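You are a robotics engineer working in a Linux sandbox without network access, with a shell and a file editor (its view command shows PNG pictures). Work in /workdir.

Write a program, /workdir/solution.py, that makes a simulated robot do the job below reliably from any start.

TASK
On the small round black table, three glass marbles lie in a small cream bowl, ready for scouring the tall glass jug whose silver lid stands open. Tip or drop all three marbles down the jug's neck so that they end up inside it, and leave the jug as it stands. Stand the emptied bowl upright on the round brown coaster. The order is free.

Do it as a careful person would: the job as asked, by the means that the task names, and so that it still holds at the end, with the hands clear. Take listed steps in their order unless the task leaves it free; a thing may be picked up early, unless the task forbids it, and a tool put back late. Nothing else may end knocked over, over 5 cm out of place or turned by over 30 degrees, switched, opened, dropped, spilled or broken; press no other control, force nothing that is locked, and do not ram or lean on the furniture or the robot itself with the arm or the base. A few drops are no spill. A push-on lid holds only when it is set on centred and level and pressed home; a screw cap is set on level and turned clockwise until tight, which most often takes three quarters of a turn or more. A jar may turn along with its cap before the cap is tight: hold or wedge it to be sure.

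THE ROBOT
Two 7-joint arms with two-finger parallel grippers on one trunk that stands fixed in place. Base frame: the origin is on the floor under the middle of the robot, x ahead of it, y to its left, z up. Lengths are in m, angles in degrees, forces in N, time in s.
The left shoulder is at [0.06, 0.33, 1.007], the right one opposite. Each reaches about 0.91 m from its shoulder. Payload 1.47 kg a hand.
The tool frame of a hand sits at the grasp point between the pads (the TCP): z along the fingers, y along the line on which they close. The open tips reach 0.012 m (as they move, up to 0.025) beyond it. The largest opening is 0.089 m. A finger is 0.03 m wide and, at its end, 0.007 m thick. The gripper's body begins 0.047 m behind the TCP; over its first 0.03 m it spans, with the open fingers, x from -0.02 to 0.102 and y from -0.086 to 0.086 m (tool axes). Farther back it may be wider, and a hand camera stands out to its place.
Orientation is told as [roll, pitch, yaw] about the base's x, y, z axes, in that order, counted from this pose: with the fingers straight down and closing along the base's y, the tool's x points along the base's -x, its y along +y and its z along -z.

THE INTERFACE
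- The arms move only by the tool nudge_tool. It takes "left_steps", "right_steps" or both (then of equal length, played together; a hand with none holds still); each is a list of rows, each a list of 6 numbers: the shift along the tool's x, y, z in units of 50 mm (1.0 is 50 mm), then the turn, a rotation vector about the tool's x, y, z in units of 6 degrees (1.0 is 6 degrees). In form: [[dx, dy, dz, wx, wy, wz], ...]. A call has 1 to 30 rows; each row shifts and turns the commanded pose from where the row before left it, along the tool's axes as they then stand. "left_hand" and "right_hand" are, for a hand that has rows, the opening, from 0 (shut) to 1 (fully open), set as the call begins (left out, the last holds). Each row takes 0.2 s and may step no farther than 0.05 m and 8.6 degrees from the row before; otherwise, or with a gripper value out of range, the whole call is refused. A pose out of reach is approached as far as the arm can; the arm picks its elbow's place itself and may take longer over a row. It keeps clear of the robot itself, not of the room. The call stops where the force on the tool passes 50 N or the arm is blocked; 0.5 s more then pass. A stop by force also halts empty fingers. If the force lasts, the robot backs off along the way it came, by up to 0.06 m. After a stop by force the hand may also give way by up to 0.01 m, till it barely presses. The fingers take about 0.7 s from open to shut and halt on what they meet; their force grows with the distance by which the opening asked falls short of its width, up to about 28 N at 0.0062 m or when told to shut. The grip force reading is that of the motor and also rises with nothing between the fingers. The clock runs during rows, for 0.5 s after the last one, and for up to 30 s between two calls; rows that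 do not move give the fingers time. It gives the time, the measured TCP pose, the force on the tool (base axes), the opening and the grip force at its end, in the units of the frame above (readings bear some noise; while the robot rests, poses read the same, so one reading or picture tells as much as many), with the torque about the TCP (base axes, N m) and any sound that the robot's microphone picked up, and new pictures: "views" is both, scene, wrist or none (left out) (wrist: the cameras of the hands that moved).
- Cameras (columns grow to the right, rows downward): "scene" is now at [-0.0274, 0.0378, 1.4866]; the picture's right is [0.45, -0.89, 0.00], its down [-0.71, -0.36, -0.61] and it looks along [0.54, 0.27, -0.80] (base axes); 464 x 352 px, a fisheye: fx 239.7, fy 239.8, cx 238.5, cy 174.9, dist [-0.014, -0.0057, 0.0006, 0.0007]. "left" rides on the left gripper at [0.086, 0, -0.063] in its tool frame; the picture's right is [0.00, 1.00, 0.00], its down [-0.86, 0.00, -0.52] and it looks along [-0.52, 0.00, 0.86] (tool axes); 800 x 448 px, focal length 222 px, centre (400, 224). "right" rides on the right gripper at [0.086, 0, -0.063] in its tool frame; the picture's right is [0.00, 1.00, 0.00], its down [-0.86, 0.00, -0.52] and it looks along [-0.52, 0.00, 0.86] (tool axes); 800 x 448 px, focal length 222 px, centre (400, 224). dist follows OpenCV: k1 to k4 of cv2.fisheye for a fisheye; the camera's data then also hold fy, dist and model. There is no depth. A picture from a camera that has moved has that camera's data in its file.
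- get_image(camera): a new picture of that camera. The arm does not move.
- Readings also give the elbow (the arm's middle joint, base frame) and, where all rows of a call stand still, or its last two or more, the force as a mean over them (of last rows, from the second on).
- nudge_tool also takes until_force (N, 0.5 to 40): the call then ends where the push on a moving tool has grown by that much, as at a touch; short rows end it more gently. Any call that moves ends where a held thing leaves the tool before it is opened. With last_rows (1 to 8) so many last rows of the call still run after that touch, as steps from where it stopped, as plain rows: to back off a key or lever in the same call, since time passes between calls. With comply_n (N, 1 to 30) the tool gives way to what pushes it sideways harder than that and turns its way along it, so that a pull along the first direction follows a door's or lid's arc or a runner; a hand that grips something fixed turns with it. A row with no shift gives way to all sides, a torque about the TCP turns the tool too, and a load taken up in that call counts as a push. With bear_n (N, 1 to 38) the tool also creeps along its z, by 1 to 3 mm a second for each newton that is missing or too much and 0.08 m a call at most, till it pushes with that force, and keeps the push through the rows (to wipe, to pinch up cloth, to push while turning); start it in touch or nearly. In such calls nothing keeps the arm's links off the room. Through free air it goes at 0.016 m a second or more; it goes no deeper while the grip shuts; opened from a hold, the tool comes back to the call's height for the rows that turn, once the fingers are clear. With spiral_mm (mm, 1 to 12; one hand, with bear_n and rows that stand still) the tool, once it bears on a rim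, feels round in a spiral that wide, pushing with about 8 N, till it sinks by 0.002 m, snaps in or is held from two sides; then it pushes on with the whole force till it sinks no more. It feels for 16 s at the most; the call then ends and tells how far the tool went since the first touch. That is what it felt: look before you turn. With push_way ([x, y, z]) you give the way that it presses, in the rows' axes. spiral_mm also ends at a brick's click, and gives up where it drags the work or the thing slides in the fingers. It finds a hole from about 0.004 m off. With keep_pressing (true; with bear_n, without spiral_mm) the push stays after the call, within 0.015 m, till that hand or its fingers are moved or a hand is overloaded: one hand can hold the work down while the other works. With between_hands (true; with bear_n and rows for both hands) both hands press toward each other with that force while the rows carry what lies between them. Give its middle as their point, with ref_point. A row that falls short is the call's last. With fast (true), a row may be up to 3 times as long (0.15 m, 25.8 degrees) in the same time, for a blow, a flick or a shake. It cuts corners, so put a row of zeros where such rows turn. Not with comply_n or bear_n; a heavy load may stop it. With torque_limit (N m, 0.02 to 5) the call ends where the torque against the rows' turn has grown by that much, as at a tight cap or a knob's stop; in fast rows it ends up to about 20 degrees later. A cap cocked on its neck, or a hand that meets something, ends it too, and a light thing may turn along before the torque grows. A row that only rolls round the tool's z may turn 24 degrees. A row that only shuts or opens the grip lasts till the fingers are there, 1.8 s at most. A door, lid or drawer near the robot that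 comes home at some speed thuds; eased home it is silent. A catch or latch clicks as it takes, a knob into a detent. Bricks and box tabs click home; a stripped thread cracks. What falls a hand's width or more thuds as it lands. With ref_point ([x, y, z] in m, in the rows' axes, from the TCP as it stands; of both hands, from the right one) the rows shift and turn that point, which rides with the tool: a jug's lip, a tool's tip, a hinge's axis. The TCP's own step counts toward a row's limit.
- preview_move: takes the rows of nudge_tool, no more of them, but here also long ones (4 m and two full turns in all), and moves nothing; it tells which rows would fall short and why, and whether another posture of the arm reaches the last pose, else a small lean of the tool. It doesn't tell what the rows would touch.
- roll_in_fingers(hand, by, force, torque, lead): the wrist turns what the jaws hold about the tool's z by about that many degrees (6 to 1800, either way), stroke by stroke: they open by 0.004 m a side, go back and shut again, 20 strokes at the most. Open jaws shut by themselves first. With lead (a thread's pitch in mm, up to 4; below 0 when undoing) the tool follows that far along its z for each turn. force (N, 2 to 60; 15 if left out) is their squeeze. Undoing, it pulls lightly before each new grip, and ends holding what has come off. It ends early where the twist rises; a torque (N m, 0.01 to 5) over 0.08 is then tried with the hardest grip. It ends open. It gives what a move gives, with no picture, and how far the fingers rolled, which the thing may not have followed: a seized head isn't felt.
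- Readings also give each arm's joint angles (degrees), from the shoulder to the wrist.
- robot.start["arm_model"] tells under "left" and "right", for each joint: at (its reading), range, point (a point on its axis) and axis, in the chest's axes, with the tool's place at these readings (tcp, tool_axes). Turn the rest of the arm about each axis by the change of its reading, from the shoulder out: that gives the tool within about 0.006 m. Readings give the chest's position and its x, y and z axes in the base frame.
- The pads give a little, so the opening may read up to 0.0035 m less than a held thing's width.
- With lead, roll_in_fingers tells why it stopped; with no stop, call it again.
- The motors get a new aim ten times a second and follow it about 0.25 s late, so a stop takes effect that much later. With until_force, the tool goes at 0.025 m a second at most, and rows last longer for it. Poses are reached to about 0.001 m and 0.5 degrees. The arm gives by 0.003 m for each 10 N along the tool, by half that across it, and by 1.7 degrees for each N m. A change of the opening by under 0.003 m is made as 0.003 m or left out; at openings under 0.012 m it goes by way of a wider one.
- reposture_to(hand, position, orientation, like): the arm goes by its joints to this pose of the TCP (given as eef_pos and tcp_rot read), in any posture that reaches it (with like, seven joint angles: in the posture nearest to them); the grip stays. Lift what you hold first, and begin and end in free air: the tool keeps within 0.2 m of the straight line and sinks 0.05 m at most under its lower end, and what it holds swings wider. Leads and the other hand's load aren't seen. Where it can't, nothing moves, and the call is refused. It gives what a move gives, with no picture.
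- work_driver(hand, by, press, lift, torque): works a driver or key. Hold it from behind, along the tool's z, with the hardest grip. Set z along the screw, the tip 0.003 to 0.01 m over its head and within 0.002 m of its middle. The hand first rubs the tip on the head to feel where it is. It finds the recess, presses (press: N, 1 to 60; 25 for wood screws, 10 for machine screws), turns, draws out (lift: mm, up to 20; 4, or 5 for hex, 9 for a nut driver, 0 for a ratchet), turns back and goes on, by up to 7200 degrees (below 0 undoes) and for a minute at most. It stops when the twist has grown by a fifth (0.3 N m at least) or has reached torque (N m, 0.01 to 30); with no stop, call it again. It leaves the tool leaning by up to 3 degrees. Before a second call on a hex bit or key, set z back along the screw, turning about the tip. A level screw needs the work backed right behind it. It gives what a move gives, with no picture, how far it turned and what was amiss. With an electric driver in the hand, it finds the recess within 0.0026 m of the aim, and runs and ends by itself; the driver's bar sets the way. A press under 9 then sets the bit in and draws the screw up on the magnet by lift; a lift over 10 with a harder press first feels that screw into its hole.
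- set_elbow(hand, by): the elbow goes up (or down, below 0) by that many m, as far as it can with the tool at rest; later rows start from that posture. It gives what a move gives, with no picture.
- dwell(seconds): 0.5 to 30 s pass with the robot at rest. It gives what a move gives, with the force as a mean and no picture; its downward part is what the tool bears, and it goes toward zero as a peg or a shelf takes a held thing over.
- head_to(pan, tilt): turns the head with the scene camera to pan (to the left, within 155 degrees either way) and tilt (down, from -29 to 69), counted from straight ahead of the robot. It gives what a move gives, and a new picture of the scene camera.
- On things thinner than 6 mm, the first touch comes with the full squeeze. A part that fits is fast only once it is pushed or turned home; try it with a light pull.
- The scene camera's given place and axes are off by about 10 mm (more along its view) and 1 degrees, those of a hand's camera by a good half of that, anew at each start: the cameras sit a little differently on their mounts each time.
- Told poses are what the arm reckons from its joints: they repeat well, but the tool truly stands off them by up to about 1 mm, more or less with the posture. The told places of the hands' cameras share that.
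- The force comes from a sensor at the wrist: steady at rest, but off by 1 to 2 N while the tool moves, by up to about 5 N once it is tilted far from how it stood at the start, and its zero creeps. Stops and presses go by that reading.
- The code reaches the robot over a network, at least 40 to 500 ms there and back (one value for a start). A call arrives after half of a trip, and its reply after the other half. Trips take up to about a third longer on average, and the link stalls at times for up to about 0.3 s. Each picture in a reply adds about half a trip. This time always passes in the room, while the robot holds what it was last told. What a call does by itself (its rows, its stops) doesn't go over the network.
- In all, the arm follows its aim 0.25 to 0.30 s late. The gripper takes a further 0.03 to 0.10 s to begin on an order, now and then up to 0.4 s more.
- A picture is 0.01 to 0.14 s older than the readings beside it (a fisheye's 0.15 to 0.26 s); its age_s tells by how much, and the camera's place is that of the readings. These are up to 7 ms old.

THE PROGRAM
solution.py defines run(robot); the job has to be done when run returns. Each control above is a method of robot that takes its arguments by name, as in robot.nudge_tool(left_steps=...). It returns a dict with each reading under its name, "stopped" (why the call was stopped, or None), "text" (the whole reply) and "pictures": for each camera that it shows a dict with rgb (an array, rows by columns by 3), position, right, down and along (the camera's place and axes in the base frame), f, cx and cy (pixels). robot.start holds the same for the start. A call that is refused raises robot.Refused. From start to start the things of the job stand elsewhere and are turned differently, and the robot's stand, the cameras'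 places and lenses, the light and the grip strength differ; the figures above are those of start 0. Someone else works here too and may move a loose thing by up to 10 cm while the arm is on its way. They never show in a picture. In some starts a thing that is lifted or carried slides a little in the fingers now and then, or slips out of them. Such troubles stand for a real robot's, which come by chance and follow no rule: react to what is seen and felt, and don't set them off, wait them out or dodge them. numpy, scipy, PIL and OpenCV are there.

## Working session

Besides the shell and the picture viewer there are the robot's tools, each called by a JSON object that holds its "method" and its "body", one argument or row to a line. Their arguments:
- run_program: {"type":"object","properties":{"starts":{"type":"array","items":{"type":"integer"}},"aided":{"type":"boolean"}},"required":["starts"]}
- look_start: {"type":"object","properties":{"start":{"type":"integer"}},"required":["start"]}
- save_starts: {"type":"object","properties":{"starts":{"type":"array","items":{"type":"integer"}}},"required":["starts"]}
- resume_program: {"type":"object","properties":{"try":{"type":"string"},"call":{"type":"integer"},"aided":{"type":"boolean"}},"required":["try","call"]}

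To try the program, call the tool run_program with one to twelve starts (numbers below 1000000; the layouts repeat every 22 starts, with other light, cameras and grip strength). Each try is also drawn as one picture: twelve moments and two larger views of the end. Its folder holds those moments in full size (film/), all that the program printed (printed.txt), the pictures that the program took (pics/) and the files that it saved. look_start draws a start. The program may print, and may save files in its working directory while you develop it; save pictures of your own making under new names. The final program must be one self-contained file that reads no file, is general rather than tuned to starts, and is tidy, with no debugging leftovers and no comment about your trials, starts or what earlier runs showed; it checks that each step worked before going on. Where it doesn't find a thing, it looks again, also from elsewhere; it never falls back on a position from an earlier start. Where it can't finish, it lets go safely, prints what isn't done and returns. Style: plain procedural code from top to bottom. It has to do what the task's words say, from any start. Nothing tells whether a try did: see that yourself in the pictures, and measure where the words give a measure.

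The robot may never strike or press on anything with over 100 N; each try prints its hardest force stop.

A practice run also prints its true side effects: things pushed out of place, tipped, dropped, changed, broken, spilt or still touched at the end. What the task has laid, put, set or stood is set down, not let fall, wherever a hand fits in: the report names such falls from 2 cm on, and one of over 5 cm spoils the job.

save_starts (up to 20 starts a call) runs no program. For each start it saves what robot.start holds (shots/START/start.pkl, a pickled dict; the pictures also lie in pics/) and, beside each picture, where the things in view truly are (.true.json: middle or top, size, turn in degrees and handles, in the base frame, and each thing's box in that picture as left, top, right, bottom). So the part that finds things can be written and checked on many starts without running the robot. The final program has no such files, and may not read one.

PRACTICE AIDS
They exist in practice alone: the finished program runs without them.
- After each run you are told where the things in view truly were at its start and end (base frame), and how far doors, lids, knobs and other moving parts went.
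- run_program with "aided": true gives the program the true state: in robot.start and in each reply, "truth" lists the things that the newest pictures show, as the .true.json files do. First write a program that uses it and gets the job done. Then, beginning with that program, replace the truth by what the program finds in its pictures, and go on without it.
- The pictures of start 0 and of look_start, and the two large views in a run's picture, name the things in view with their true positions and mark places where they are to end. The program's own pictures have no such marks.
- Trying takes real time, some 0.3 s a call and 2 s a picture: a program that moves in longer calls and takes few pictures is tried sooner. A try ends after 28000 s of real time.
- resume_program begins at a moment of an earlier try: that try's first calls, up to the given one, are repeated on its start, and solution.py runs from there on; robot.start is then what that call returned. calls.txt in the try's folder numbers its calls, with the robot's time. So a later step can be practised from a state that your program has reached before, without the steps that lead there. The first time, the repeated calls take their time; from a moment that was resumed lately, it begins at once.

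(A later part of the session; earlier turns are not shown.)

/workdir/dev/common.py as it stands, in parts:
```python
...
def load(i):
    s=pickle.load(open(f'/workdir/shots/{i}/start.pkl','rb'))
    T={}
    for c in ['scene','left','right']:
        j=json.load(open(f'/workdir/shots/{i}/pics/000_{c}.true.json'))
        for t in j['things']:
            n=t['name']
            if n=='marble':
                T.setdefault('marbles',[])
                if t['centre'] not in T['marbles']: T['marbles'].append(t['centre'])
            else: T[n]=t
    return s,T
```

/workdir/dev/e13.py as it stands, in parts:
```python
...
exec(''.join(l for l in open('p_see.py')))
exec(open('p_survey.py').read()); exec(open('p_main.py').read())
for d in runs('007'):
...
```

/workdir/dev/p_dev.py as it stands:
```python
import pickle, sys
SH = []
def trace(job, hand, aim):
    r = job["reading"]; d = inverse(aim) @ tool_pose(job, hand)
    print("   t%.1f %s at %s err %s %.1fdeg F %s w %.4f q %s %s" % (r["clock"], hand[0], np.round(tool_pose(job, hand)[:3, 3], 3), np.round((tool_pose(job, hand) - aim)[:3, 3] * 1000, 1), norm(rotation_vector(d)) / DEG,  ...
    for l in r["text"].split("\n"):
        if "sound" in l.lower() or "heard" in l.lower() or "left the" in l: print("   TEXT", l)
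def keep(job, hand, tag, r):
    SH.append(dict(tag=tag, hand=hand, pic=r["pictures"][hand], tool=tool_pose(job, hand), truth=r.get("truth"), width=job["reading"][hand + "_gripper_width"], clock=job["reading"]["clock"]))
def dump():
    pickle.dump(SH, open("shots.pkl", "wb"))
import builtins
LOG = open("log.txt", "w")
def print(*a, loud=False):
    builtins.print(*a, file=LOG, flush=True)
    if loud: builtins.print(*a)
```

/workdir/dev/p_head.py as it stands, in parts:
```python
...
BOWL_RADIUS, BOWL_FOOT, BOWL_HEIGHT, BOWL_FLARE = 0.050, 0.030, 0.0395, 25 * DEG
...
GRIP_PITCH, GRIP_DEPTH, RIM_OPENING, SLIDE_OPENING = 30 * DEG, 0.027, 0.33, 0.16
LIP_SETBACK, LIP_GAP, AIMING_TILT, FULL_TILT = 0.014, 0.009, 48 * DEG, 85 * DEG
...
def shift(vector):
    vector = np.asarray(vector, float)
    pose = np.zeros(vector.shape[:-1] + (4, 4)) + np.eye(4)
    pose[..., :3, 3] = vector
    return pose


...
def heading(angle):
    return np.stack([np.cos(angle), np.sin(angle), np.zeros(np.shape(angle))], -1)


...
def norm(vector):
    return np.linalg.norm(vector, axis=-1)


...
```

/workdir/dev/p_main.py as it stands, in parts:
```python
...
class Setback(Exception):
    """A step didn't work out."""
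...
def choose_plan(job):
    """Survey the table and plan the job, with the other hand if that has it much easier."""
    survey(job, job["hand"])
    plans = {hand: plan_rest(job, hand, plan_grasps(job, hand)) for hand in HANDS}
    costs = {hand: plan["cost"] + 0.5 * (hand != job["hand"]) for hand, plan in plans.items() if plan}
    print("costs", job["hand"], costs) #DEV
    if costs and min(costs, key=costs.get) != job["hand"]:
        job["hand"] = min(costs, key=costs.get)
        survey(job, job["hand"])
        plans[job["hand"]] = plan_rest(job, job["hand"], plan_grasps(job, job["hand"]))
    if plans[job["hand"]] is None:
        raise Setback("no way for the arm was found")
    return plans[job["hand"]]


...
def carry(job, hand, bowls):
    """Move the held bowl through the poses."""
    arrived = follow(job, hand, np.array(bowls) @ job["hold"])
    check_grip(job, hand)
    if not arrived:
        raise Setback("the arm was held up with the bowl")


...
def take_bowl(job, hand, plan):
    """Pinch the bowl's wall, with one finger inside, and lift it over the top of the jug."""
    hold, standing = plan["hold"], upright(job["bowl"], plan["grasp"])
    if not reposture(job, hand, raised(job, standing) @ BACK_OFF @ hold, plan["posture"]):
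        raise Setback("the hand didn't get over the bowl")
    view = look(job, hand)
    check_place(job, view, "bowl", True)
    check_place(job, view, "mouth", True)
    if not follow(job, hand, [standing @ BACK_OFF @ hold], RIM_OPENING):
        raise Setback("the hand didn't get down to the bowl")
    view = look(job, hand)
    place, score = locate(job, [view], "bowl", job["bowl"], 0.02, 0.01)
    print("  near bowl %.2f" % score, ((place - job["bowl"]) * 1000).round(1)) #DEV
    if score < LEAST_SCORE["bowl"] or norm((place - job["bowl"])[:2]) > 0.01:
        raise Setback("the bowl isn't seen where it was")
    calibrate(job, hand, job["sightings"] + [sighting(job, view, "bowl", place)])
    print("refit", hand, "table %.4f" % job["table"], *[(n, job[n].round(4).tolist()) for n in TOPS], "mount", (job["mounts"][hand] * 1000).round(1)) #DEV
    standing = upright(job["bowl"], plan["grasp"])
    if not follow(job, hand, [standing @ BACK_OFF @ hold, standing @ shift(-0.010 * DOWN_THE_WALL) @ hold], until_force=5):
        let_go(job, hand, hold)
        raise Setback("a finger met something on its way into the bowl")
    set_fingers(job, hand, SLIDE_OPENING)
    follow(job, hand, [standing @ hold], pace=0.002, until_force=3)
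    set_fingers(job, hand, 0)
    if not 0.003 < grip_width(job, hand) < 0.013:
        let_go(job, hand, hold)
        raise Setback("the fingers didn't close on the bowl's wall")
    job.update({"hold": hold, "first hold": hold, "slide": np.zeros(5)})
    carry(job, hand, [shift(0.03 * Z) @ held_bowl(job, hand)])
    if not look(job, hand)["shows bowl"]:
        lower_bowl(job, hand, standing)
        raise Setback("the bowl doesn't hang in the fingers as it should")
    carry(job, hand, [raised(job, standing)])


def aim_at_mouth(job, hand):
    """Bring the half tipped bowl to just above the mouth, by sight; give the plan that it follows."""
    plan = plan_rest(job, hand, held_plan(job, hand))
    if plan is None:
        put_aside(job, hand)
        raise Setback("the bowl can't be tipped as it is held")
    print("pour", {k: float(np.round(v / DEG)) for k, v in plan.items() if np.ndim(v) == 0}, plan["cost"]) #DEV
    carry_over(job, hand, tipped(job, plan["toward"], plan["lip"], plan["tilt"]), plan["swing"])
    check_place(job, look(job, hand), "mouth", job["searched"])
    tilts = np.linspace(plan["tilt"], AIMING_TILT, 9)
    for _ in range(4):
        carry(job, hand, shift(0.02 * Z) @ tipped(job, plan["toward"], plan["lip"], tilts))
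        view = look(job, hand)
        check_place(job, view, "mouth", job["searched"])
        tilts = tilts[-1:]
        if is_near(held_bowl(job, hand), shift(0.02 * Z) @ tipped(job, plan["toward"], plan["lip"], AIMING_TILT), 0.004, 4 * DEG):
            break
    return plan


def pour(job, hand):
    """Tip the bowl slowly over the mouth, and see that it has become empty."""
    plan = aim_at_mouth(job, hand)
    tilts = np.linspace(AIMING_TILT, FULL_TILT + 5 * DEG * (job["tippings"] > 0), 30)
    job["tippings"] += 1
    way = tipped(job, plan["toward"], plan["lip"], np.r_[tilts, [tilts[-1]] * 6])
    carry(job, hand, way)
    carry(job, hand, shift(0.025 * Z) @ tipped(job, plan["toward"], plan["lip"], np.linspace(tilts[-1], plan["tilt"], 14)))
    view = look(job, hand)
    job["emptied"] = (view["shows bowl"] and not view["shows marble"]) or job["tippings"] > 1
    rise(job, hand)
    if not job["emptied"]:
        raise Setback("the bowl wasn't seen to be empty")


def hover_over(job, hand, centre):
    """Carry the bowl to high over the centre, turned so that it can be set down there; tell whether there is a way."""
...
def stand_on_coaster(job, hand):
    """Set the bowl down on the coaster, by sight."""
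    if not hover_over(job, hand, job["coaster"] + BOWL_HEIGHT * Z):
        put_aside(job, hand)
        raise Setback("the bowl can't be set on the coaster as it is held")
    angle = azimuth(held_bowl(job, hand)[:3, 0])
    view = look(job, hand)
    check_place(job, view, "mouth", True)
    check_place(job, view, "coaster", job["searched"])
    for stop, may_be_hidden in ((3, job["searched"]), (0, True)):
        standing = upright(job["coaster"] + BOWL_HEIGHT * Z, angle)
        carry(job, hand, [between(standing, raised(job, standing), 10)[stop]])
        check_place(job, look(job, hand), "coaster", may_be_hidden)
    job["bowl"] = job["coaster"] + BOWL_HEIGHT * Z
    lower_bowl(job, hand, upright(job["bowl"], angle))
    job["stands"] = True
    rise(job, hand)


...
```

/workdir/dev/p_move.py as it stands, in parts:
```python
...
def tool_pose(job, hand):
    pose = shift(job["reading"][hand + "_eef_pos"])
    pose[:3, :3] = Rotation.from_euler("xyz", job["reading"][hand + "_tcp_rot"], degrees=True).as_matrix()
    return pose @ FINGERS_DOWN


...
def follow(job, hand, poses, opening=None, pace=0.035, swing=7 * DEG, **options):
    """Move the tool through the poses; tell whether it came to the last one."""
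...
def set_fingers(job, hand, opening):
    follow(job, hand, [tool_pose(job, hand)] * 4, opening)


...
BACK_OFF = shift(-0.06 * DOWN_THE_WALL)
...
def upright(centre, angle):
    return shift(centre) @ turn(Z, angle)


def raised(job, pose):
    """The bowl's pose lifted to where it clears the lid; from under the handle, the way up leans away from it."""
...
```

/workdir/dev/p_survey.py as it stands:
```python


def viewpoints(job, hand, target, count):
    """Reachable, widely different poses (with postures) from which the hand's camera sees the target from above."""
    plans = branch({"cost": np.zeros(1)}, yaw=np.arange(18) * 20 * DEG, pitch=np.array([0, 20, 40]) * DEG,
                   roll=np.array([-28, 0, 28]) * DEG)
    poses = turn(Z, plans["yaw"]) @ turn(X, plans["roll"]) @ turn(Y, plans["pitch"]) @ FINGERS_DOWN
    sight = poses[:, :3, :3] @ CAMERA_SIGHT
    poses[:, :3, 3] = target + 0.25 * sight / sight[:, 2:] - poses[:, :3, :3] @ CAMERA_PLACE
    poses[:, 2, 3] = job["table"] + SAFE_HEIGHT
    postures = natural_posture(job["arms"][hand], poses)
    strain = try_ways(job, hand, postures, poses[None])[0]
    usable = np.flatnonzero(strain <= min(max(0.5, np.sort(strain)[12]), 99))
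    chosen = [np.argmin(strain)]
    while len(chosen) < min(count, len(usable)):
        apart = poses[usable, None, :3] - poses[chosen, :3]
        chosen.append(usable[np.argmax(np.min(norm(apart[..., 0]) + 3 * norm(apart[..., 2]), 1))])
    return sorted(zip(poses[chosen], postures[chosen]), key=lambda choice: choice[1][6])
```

```bash
cd /workdir/dev; grep -n travel_height p_*.py | grep -v aided
python - <<'EOF'
import pickle
keys={}
for i,f in zip(range(0,12),['mouth','coaster','bowl_high','bowl_pre','bowl_late','drop','giveup','coaster_late','pretilt','drop_end','coaster_half','mouth_tilt']):
    s=pickle.load(open(f'/workdir/shots/{i}/start.pkl','rb')); keys[tuple(round(float(x),2) for x in list(s['left_eef_pos'])+list(s['right_eef_pos']))]=f
open('p_fault.py','w').write('FAULTS = '+repr(keys)+'''
def fault(job, where):
    s = job["robot"].start; here = np.r_[s["left_eef_pos"], s["right_eef_pos"]]
    key = min(FAULTS, key=lambda k: norm(here - k)); f = FAULTS[key]; hand = job["hand"]
    if norm(here - key) > 0.015: return
    def inward(name, d): 
        u = (job["middle"] - job[name]) * [1, 1, 0]; job[name] = job[name] + d * u / norm(u)
    if (f, where) == ("giveup", "coaster"): raise Setback("INJECTED")
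    if (f, where) == ("pretilt", "plan"): job["tilts"] = [36]
    if job.get("faulted"): return
    if (f, where) in (("mouth", "pour"), ("mouth_tilt", "tilt")): job["mouth"] = job["mouth"] - (0.06 if f == "mouth" else 0.03) * heading(job["lid"] + 0.5)
    elif (f, where) == ("coaster", "coaster"): inward("coaster", 0.06)
    elif (f, where) in (("bowl_high", "high"), ("bowl_pre", "pre")): inward("bowl", 0.04)
    elif (f, where) == ("bowl_late", "late"): inward("bowl", 0.025)
    elif (f, where) == ("coaster_late", "lower"): inward("coaster", 0.08); job["fake"] = 1
    elif (f, where) == ("coaster_half", "lower"): inward("coaster", 0.035)
    elif (f, where) in (("drop", "lifted"), ("drop_end", "lower")): set_fingers(job, hand, 0.3); follow(job, hand, [shift(0.02 * Z) @ tool_pose(job, hand)]); set_fingers(job, hand, 0)
    else: return
    job["faulted"] = 1; print("FAULT", f, loud=True)
''')
s=open('p_main.py').read()
def ins(before,where,ind='    '):
    global s
    assert s.count(before)==1,(before,s.count(before))
    s=s.replace(before,ind+'fault(job, "%s") #DEV\n'%where+before)
ins('    plan = aim_at_mouth(job, hand)\n','pour')
ins('    tilts = np.linspace(plan["tilt"], AIMING_TILT, 9)\n','tilt')
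ins('    if not hover_over(job, hand, job["coaster"]','coaster')
ins('    hold, standing = plan["hold"], upright','high')
ins('    if not follow(job, hand, [standing @ BACK_OFF @ hold], RIM_OPENING)','pre')
ins('    standing = upright(job["bowl"], plan["grasp"])\n    if not follow(job, hand, [standing @ BACK_OFF @ hold, st','late')
ins('    carry(job, hand, [raised(job, standing)])\n','lifted')
ins('    job["bowl"] = job["coaster"] + BOWL_HEIGHT * Z\n','lower')
ins('    plans = {hand: plan_rest','plan')
open('p_main.py','w').write(s)
EOF
cat > build.sh <<'EOF'
cd /workdir/dev
if [ "$1" = fault ]; then cat p_head.py p_dev.py p_fault.py p_move.py p_see.py p_survey.py p_main.py | sed 's/tilt=np.array(\[0, 36\])/tilt=np.array(job.get("tilts", [0, 36]))/' > ../solution.py
elif [ "$1" = final ]; then cat p_head.py p_move.py p_see.py p_survey.py p_main.py | grep -v '#DEV$' | sed 's/, loud=True//' > ../solution.py
else cat p_head.py p_dev.py p_move.py p_see.py p_survey.py p_main.py | grep -v '^ *fault(' > ../solution.py; fi
python -c "import ast;ast.parse(open('/workdir/solution.py').read())"
EOF
sh build.sh fault; head -c 700 p_fault.py
```

```text
FAULTS = {(0.41, 0.22, 1.07, 0.44, -0.15, 1.07): 'mouth', (0.36, 0.16, 1.14, 0.41, -0.21, 1.09): 'coaster', (0.37, 0.13, 1.15, 0.34, -0.2, 1.17): 'bowl_high', (0.38, 0.11, 1.1, 0.39, -0.25, 1.1): 'bowl_pre', (0.39, 0.25, 1.16, 0.39, -0.07, 1.15): 'bowl_late', (0.38, 0.1, 1.11, 0.44, -0.27, 1.08): 'drop', (0.38, 0.09, 1.13, 0.36, -0.16, 1.09): 'giveup', (0.36, 0.16, 1.15, 0.38, -0.09, 1.07): 'coaster_late', (0.37, 0.14, 1.14, 0.35, -0.17, 1.15): 'pretilt', (0.32, 0.02, 1.17, 0.39, -0.26, 1.09): 'drop_end', (0.38, 0.11, 1.15, 0.35, -0.17, 1.15): 'coaster_half', (0.33, 0.21, 1.16, 0.36, -0.16, 1.1): 'mouth_tilt'}
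def fault(job, where):
    s = job["robot"].start; here = np.r_[s["left_eef_pos"],
```

{"method": "run_program", "body": {
  "starts": [0,1,2,3,4,5,6,7,8,9,10,11],
  "aided": true
}}

```text
start 0: the program ran to its end; ended at 123 s after 72 calls; force stops 0; side effects: none; picture: runs/011_start0/film.png
truly, at the start (base frame, m): marble middle [0.438, -0.032, 0.57], turned -43.0 degrees; claret jug middle [0.386, 0.177, 0.705], turned 135.0 degrees; marble middle [0.431, -0.006, 0.57], turned -43.0 degrees; marble middle [0.412, -0.026, 0.57], turned -43.0 degrees; small cream bowl middle [0.427, -0.021, 0.576], turned -43.0 degrees; leather coaster middle [0.578, 0.071, 0.558], turned 52.0 degrees; claret jug lid middle [0.36, 0.203, 0.891], turned to 100.0 degrees (shut 0.0, open 100.0)
truly, at the end (base frame, m): marble middle [0.413, 0.176, 0.573], turned 137.0 degrees; claret jug middle [0.386, 0.177, 0.705], turned 135.0 degrees; marble middle [0.397, 0.198, 0.573], turned -3.0 degrees; small cream bowl middle [0.578, 0.07, 0.582], turned -58.0 degrees; leather coaster middle [0.578, 0.071, 0.558], turned 52.0 degrees; claret jug lid middle [0.36, 0.203, 0.891], turned to 100.0 degrees (shut 0.0, open 100.0)
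truly, parts that move: claret jug lid turns from 0 (shut) to 100 (open) degrees: 100 at the start, 100 to 100 on the way, 100 at the end
FAULT mouth
Setback: the mouth isn't seen where it was.
Done: the marbles are in the jug and the bowl stands on the coaster.

start 1: the program ran to its end; ended at 206 s after 120 calls; force stops 0; side effects: none; picture: runs/011_start1/film.png
truly, at the start (base frame, m): marble middle [0.398, -0.054, 0.57], turned -48.0 degrees; claret jug middle [0.338, 0.135, 0.705], turned -147.0 degrees; marble middle [0.393, -0.028, 0.57], turned -48.0 degrees; marble middle [0.372, -0.046, 0.57], turned -48.0 degrees; small cream bowl middle [0.388, -0.043, 0.576], turned -48.0 degrees; leather coaster middle [0.525, 0.054, 0.558], turned -45.0 degrees; claret jug lid middle [0.307, 0.114, 0.891], turned to 100.0 degrees (shut 0.0, open 100.0)
truly, at the end (base frame, m): marble middle [0.346, 0.112, 0.573], turned 75.0 degrees; claret jug middle [0.339, 0.135, 0.705], turned -147.0 degrees; marble middle [0.331, 0.178, 0.573], turned 5.0 degrees; small cream bowl middle [0.387, -0.043, 0.576], turned -38.0 degrees; leather coaster middle [0.525, 0.054, 0.558], turned -45.0 degrees; claret jug lid middle [0.307, 0.114, 0.891], turned to 100.0 degrees (shut 0.0, open 100.0)
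truly, parts that move: claret jug lid turns from 0 (shut) to 100 (open) degrees: 100 at the start, 100 to 100 on the way, 100 at the end
FAULT coaster
Setback: the coaster isn't seen where it was.
Setback: the mouth wasn't found again.
Setback: the mouth wasn't found again.
Setback: the mouth wasn't found again.
Setback: the mouth wasn't found again.
Setback: the mouth wasn't found again.
Setback: the mouth wasn't found again.
Setback: the mouth wasn't found again.
Not done: the bowl isn't known to stand on the coaster.

start 2: the program ran to its end; ended at 140 s after 77 calls; force stops 0; side effects: none; picture: runs/011_start2/film.png
truly, at the start (base frame, m): marble middle [0.48, -0.085, 0.57], turned -85.0 degrees; claret jug middle [0.608, 0.103, 0.705], turned 91.0 degrees; marble middle [0.492, -0.061, 0.57], turned -85.0 degrees; marble middle [0.464, -0.063, 0.57], turned -85.0 degrees; small cream bowl middle [0.479, -0.07, 0.576], turned -85.0 degrees; leather coaster middle [0.66, -0.072, 0.558], turned -118.0 degrees; claret jug lid middle [0.607, 0.14, 0.891], turned to 100.0 degrees (shut 0.0, open 100.0)
truly, at the end (base frame, m): marble middle [0.591, 0.087, 0.573], turned -153.0 degrees; claret jug middle [0.608, 0.103, 0.705], turned 91.0 degrees; marble middle [0.582, 0.133, 0.573], turned 167.0 degrees; marble middle [0.578, 0.102, 0.573], turned -157.0 degrees; small cream bowl middle [0.658, -0.07, 0.582], turned -30.0 degrees; leather coaster middle [0.66, -0.072, 0.558], turned -118.0 degrees; claret jug lid middle [0.607, 0.141, 0.891], turned to 100.0 degrees (shut 0.0, open 100.0)
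truly, parts that move: claret jug lid turns from 0 (shut) to 100 (open) degrees: 100 at the start, 100 to 100 on the way, 100 at the end
FAULT bowl_high
Setback: the bowl isn't seen where it was.
Done: the marbles are in the jug and the bowl stands on the coaster.

start 3: the program ran to its end; ended at 139 s after 79 calls; force stops 0; side effects: none; picture: runs/011_start3/film.png
truly, at the start (base frame, m): marble middle [0.447, -0.102, 0.57], turned -48.0 degrees; claret jug middle [0.471, 0.116, 0.705], turned 43.0 degrees; marble middle [0.442, -0.076, 0.57], turned -48.0 degrees; marble middle [0.421, -0.095, 0.57], turned -48.0 degrees; small cream bowl middle [0.437, -0.091, 0.576], turned -48.0 degrees; leather coaster middle [0.533, -0.03, 0.558], turned 125.0 degrees; claret jug lid middle [0.498, 0.141, 0.891], turned to 100.0 degrees (shut 0.0, open 100.0)
truly, at the end (base frame, m): marble middle [0.498, 0.116, 0.573], turned 139.0 degrees; claret jug middle [0.471, 0.116, 0.705], turned 43.0 degrees; marble middle [0.425, 0.141, 0.573], turned -52.0 degrees; marble middle [0.445, 0.087, 0.573], turned -139.0 degrees; small cream bowl middle [0.534, -0.034, 0.582], turned -51.0 degrees; leather coaster middle [0.533, -0.03, 0.558], turned 125.0 degrees; claret jug lid middle [0.498, 0.141, 0.891], turned to 100.0 degrees (shut 0.0, open 100.0)
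truly, parts that move: claret jug lid turns from 0 (shut) to 100 (open) degrees: 100 at the start, 100 to 100 on the way, 100 at the end
FAULT bowl_pre
Setback: the bowl isn't seen where it was.
Done: the marbles are in the jug and the bowl stands on the coaster.

start 4: the program ran to its end; ended at 147 s after 82 calls; force stops 0; side effects: none; picture: runs/011_start4/film.png
truly, at the start (base frame, m): marble middle [0.514, 0.01, 0.57], turned -45.0 degrees; claret jug middle [0.478, 0.227, 0.705], turned 48.0 degrees; marble middle [0.507, 0.036, 0.57], turned -45.0 degrees; marble middle [0.488, 0.016, 0.57], turned -45.0 degrees; small cream bowl middle [0.503, 0.021, 0.576], turned -45.0 degrees; leather coaster middle [0.655, 0.125, 0.558], turned -19.0 degrees; claret jug lid middle [0.503, 0.255, 0.891], turned to 100.0 degrees (shut 0.0, open 100.0)
truly, at the end (base frame, m): marble middle [0.424, 0.213, 0.573], turned 119.0 degrees; claret jug middle [0.478, 0.227, 0.705], turned 48.0 degrees; marble middle [0.441, 0.19, 0.573], turned -70.0 degrees; marble middle [0.481, 0.226, 0.573], turned -36.0 degrees; small cream bowl middle [0.655, 0.123, 0.582], turned -49.0 degrees; leather coaster middle [0.655, 0.125, 0.558], turned -19.0 degrees; claret jug lid middle [0.503, 0.255, 0.891], turned to 100.0 degrees (shut 0.0, open 100.0)
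truly, parts that move: claret jug lid turns from 0 (shut) to 100 (open) degrees: 100 at the start, 100 to 100 on the way, 100 at the end
FAULT bowl_late
Setback: a finger met something on its way into the bowl.
Done: the marbles are in the jug and the bowl stands on the coaster.

start 5: the program ran to its end; ended at 160 s after 89 calls; force stops 0; side effects: none; picture: runs/011_start5/film.png
truly, at the start (base frame, m): marble middle [0.411, -0.073, 0.57], turned -48.0 degrees; claret jug middle [0.334, 0.107, 0.705], turned 139.0 degrees; marble middle [0.406, -0.046, 0.57], turned -48.0 degrees; marble middle [0.385, -0.065, 0.57], turned -48.0 degrees; small cream bowl middle [0.401, -0.062, 0.576], turned -48.0 degrees; leather coaster middle [0.513, 0.018, 0.558], turned 71.0 degrees; claret jug lid middle [0.306, 0.131, 0.891], turned to 100.0 degrees (shut 0.0, open 100.0)
truly, at the end (base frame, m): marble middle [0.306, 0.099, 0.573], turned 61.0 degrees; claret jug middle [0.334, 0.106, 0.705], turned 139.0 degrees; marble middle [0.321, 0.141, 0.573], turned -169.0 degrees; marble middle [0.331, 0.084, 0.573], turned 31.0 degrees; small cream bowl middle [0.514, 0.016, 0.582], turned -41.0 degrees; leather coaster middle [0.513, 0.018, 0.558], turned 71.0 degrees; claret jug lid middle [0.306, 0.131, 0.891], turned to 100.0 degrees (shut 0.0, open 100.0)
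truly, parts that move: claret jug lid turns from 0 (shut) to 100 (open) degrees: 100 at the start, 100 to 100 on the way, 100 at the end
FAULT drop
Setback: the bowl isn't in the fingers.
Done: the marbles are in the jug and the bowl stands on the coaster.

start 6: the program ran to its end; ended at 251 s after 132 calls; force stops 0; side effects: none; picture: runs/011_start6/film.png
truly, at the start (base frame, m): marble middle [0.489, -0.097, 0.57], turned -39.0 degrees; claret jug middle [0.419, 0.099, 0.705], turned 64.0 degrees; marble middle [0.48, -0.072, 0.57], turned -39.0 degrees; marble middle [0.463, -0.094, 0.57], turned -39.0 degrees; small cream bowl middle [0.478, -0.088, 0.576], turned -39.0 degrees; leather coaster middle [0.611, 0.017, 0.558], turned -12.0 degrees; claret jug lid middle [0.436, 0.132, 0.891], turned to 100.0 degrees (shut 0.0, open 100.0)
truly, at the end (base frame, m): marble middle [0.365, 0.076, 0.573], turned 30.0 degrees; claret jug middle [0.419, 0.099, 0.705], turned 64.0 degrees; marble middle [0.404, 0.11, 0.573], turned 47.0 degrees; marble middle [0.368, 0.1, 0.573], turned -129.0 degrees; small cream bowl middle [0.48, -0.09, 0.576], turned -31.0 degrees; leather coaster middle [0.611, 0.017, 0.558], turned -12.0 degrees; claret jug lid middle [0.436, 0.132, 0.891], turned to 100.0 degrees (shut 0.0, open 100.0)
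truly, parts that move: claret jug lid turns from 0 (shut) to 100 (open) degrees: 100 at the start, 100 to 100 on the way, 100 at the end
Setback: INJECTED.
Setback: INJECTED.
Setback: INJECTED.
Setback: INJECTED.
Setback: INJECTED.
Setback: INJECTED.
Setback: INJECTED.
Setback: INJECTED.
Not done: the bowl isn't known to stand on the coaster.

start 7: the program ran to its end; ended at 183 s after 112 calls; force stops 0; side effects: none; picture: runs/011_start7/film.png
truly, at the start (base frame, m): marble middle [0.476, 0.108, 0.57], turned 141.0 degrees; claret jug middle [0.485, -0.087, 0.705], turned -127.0 degrees; marble middle [0.485, 0.083, 0.57], turned 141.0 degrees; marble middle [0.503, 0.105, 0.57], turned 141.0 degrees; small cream bowl middle [0.488, 0.099, 0.576], turned 141.0 degrees; leather coaster middle [0.345, -0.029, 0.558], turned -161.0 degrees; claret jug lid middle [0.462, -0.117, 0.891], turned to 100.0 degrees (shut 0.0, open 100.0)
truly, at the end (base frame, m): claret jug middle [0.503, -0.097, 0.705], turned -130.0 degrees; marble middle [0.492, -0.079, 0.573], turned 156.0 degrees; marble middle [0.484, -0.1, 0.573], turned -33.0 degrees; small cream bowl middle [0.345, -0.028, 0.582], turned 174.0 degrees; leather coaster middle [0.345, -0.029, 0.558], turned -161.0 degrees; claret jug lid middle [0.479, -0.126, 0.891], turned to 100.0 degrees (shut 0.0, open 100.0)
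truly, parts that move: claret jug lid turns from 0 (shut) to 100 (open) degrees: 100 at the start, 100 to 100 on the way, 100 at the end
FAULT coaster_late
Setback: the bowl doesn't stand in the middle of the coaster.
Done: the marbles are in the jug and the bowl stands on the coaster.

start 8: the program ran to its end; ended at 133 s after 72 calls; force stops 0; side effects: none; picture: runs/011_start8/film.png
truly, at the start (base frame, m): marble middle [0.481, -0.111, 0.57], turned -45.0 degrees; claret jug middle [0.466, 0.088, 0.705], turned 46.0 degrees; marble middle [0.475, -0.085, 0.57], turned -45.0 degrees; marble middle [0.455, -0.105, 0.57], turned -45.0 degrees; small cream bowl middle [0.471, -0.101, 0.576], turned -45.0 degrees; leather coaster middle [0.632, -0.042, 0.558], turned -153.0 degrees; claret jug lid middle [0.492, 0.114, 0.891], turned to 100.0 degrees (shut 0.0, open 100.0)
truly, at the end (base frame, m): marble middle [0.42, 0.106, 0.573], turned -141.0 degrees; claret jug middle [0.466, 0.088, 0.705], turned 46.0 degrees; marble middle [0.454, 0.076, 0.573], turned 62.0 degrees; small cream bowl middle [0.634, -0.042, 0.582], turned -44.0 degrees; leather coaster middle [0.632, -0.042, 0.558], turned -153.0 degrees; claret jug lid middle [0.492, 0.114, 0.891], turned to 100.0 degrees (shut 0.0, open 100.0)
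truly, parts that move: claret jug lid turns from 0 (shut) to 100 (open) degrees: 100 at the start, 100 to 100 on the way, 100 at the end
Done: the marbles are in the jug and the bowl stands on the coaster.

start 9: the program ran to its end; ended at 344 s after 194 calls; force stops 0; side effects: none; picture: runs/011_start9/film.png
truly, at the start (base frame, m): marble middle [0.548, -0.19, 0.57], turned -49.0 degrees; claret jug middle [0.532, -0.003, 0.705], turned -49.0 degrees; marble middle [0.544, -0.163, 0.57], turned -49.0 degrees; marble middle [0.522, -0.182, 0.57], turned -49.0 degrees; small cream bowl middle [0.538, -0.179, 0.576], turned -49.0 degrees; leather coaster middle [0.723, -0.118, 0.558], turned 126.0 degrees; claret jug lid middle [0.556, -0.031, 0.891], turned to 100.0 degrees (shut 0.0, open 100.0)
truly, at the end (base frame, m): marble middle [0.48, 0.033, 0.573], turned 66.0 degrees; claret jug middle [0.531, -0.003, 0.705], turned -49.0 degrees; marble middle [0.488, 0.015, 0.573], turned 156.0 degrees; marble middle [0.521, 0.017, 0.573], turned -101.0 degrees; small cream bowl middle [0.727, -0.129, 0.582], turned -36.0 degrees; leather coaster middle [0.723, -0.118, 0.558], turned 126.0 degrees; claret jug lid middle [0.556, -0.031, 0.891], turned to 100.0 degrees (shut 0.0, open 100.0)
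truly, parts that move: claret jug lid turns from 0 (shut) to 100 (open) degrees: 100 at the start, 100 to 100 on the way, 100 at the end
FAULT drop_end
Setback: the bowl isn't in the fingers.
Setback: no way for the arm was found.
Setback: no way for the arm was found.
Setback: no way for the arm was found.
Setback: no way for the arm was found.
Setback: no way for the arm was found.
Setback: no way for the arm was found.
Setback: no way for the arm was found.
Not done: the bowl isn't known to stand on the coaster.

start 10: the program ran to its end; ended at 107 s after 60 calls; force stops 0; side effects: none; picture: runs/011_start10/film.png
truly, at the start (base frame, m): marble middle [0.485, -0.127, 0.57], turned -46.0 degrees; claret jug middle [0.439, 0.079, 0.705], turned -25.0 degrees; marble middle [0.479, -0.101, 0.57], turned -46.0 degrees; marble middle [0.459, -0.12, 0.57], turned -46.0 degrees; small cream bowl middle [0.474, -0.116, 0.576], turned -46.0 degrees; leather coaster middle [0.58, -0.01, 0.558], turned -133.0 degrees; claret jug lid middle [0.473, 0.064, 0.891], turned to 100.0 degrees (shut 0.0, open 100.0)
truly, at the end (base frame, m): marble middle [0.433, 0.1, 0.573], turned -68.0 degrees; claret jug middle [0.439, 0.079, 0.705], turned -25.0 degrees; marble middle [0.396, 0.058, 0.573], turned -13.0 degrees; marble middle [0.396, 0.103, 0.573], turned -153.0 degrees; small cream bowl middle [0.545, -0.014, 0.582], turned -77.0 degrees; leather coaster middle [0.58, -0.01, 0.558], turned -133.0 degrees; claret jug lid middle [0.473, 0.063, 0.891], turned to 100.0 degrees (shut 0.0, open 100.0)
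truly, parts that move: claret jug lid turns from 0 (shut) to 100 (open) degrees: 100 at the start, 100 to 100 on the way, 100 at the end
FAULT coaster_half
Done: the marbles are in the jug and the bowl stands on the coaster.

start 11: the program ran to its end; ended at 124 s after 74 calls; force stops 0; side effects: none; picture: runs/011_start11/film.png
truly, at the start (base frame, m): marble middle [0.495, 0.079, 0.57], turned 137.0 degrees; claret jug middle [0.478, -0.099, 0.705], turned -40.0 degrees; marble middle [0.502, 0.053, 0.57], turned 137.0 degrees; marble middle [0.521, 0.073, 0.57], turned 137.0 degrees; small cream bowl middle [0.506, 0.068, 0.576], turned 137.0 degrees; leather coaster middle [0.333, -0.001, 0.558], turned -50.0 degrees; claret jug lid middle [0.506, -0.123, 0.891], turned to 100.0 degrees (shut 0.0, open 100.0)
truly, at the end (base frame, m): marble middle [0.482, -0.099, 0.573], turned 3.0 degrees; claret jug middle [0.478, -0.099, 0.705], turned -40.0 degrees; marble middle [0.498, -0.11, 0.573], turned -158.0 degrees; marble middle [0.459, -0.115, 0.573], turned -169.0 degrees; small cream bowl middle [0.334, -0.001, 0.582], turned 103.0 degrees; leather coaster middle [0.333, -0.001, 0.558], turned -50.0 degrees; claret jug lid middle [0.506, -0.123, 0.891], turned to 100.0 degrees (shut 0.0, open 100.0)
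truly, parts that move: claret jug lid turns from 0 (shut) to 100 (open) degrees: 100 at the start, 100 to 100 on the way, 100 at the end
FAULT mouth_tilt
Setback: the mouth isn't seen where it was.
Done: the marbles are in the jug and the bowl stands on the coaster.
```

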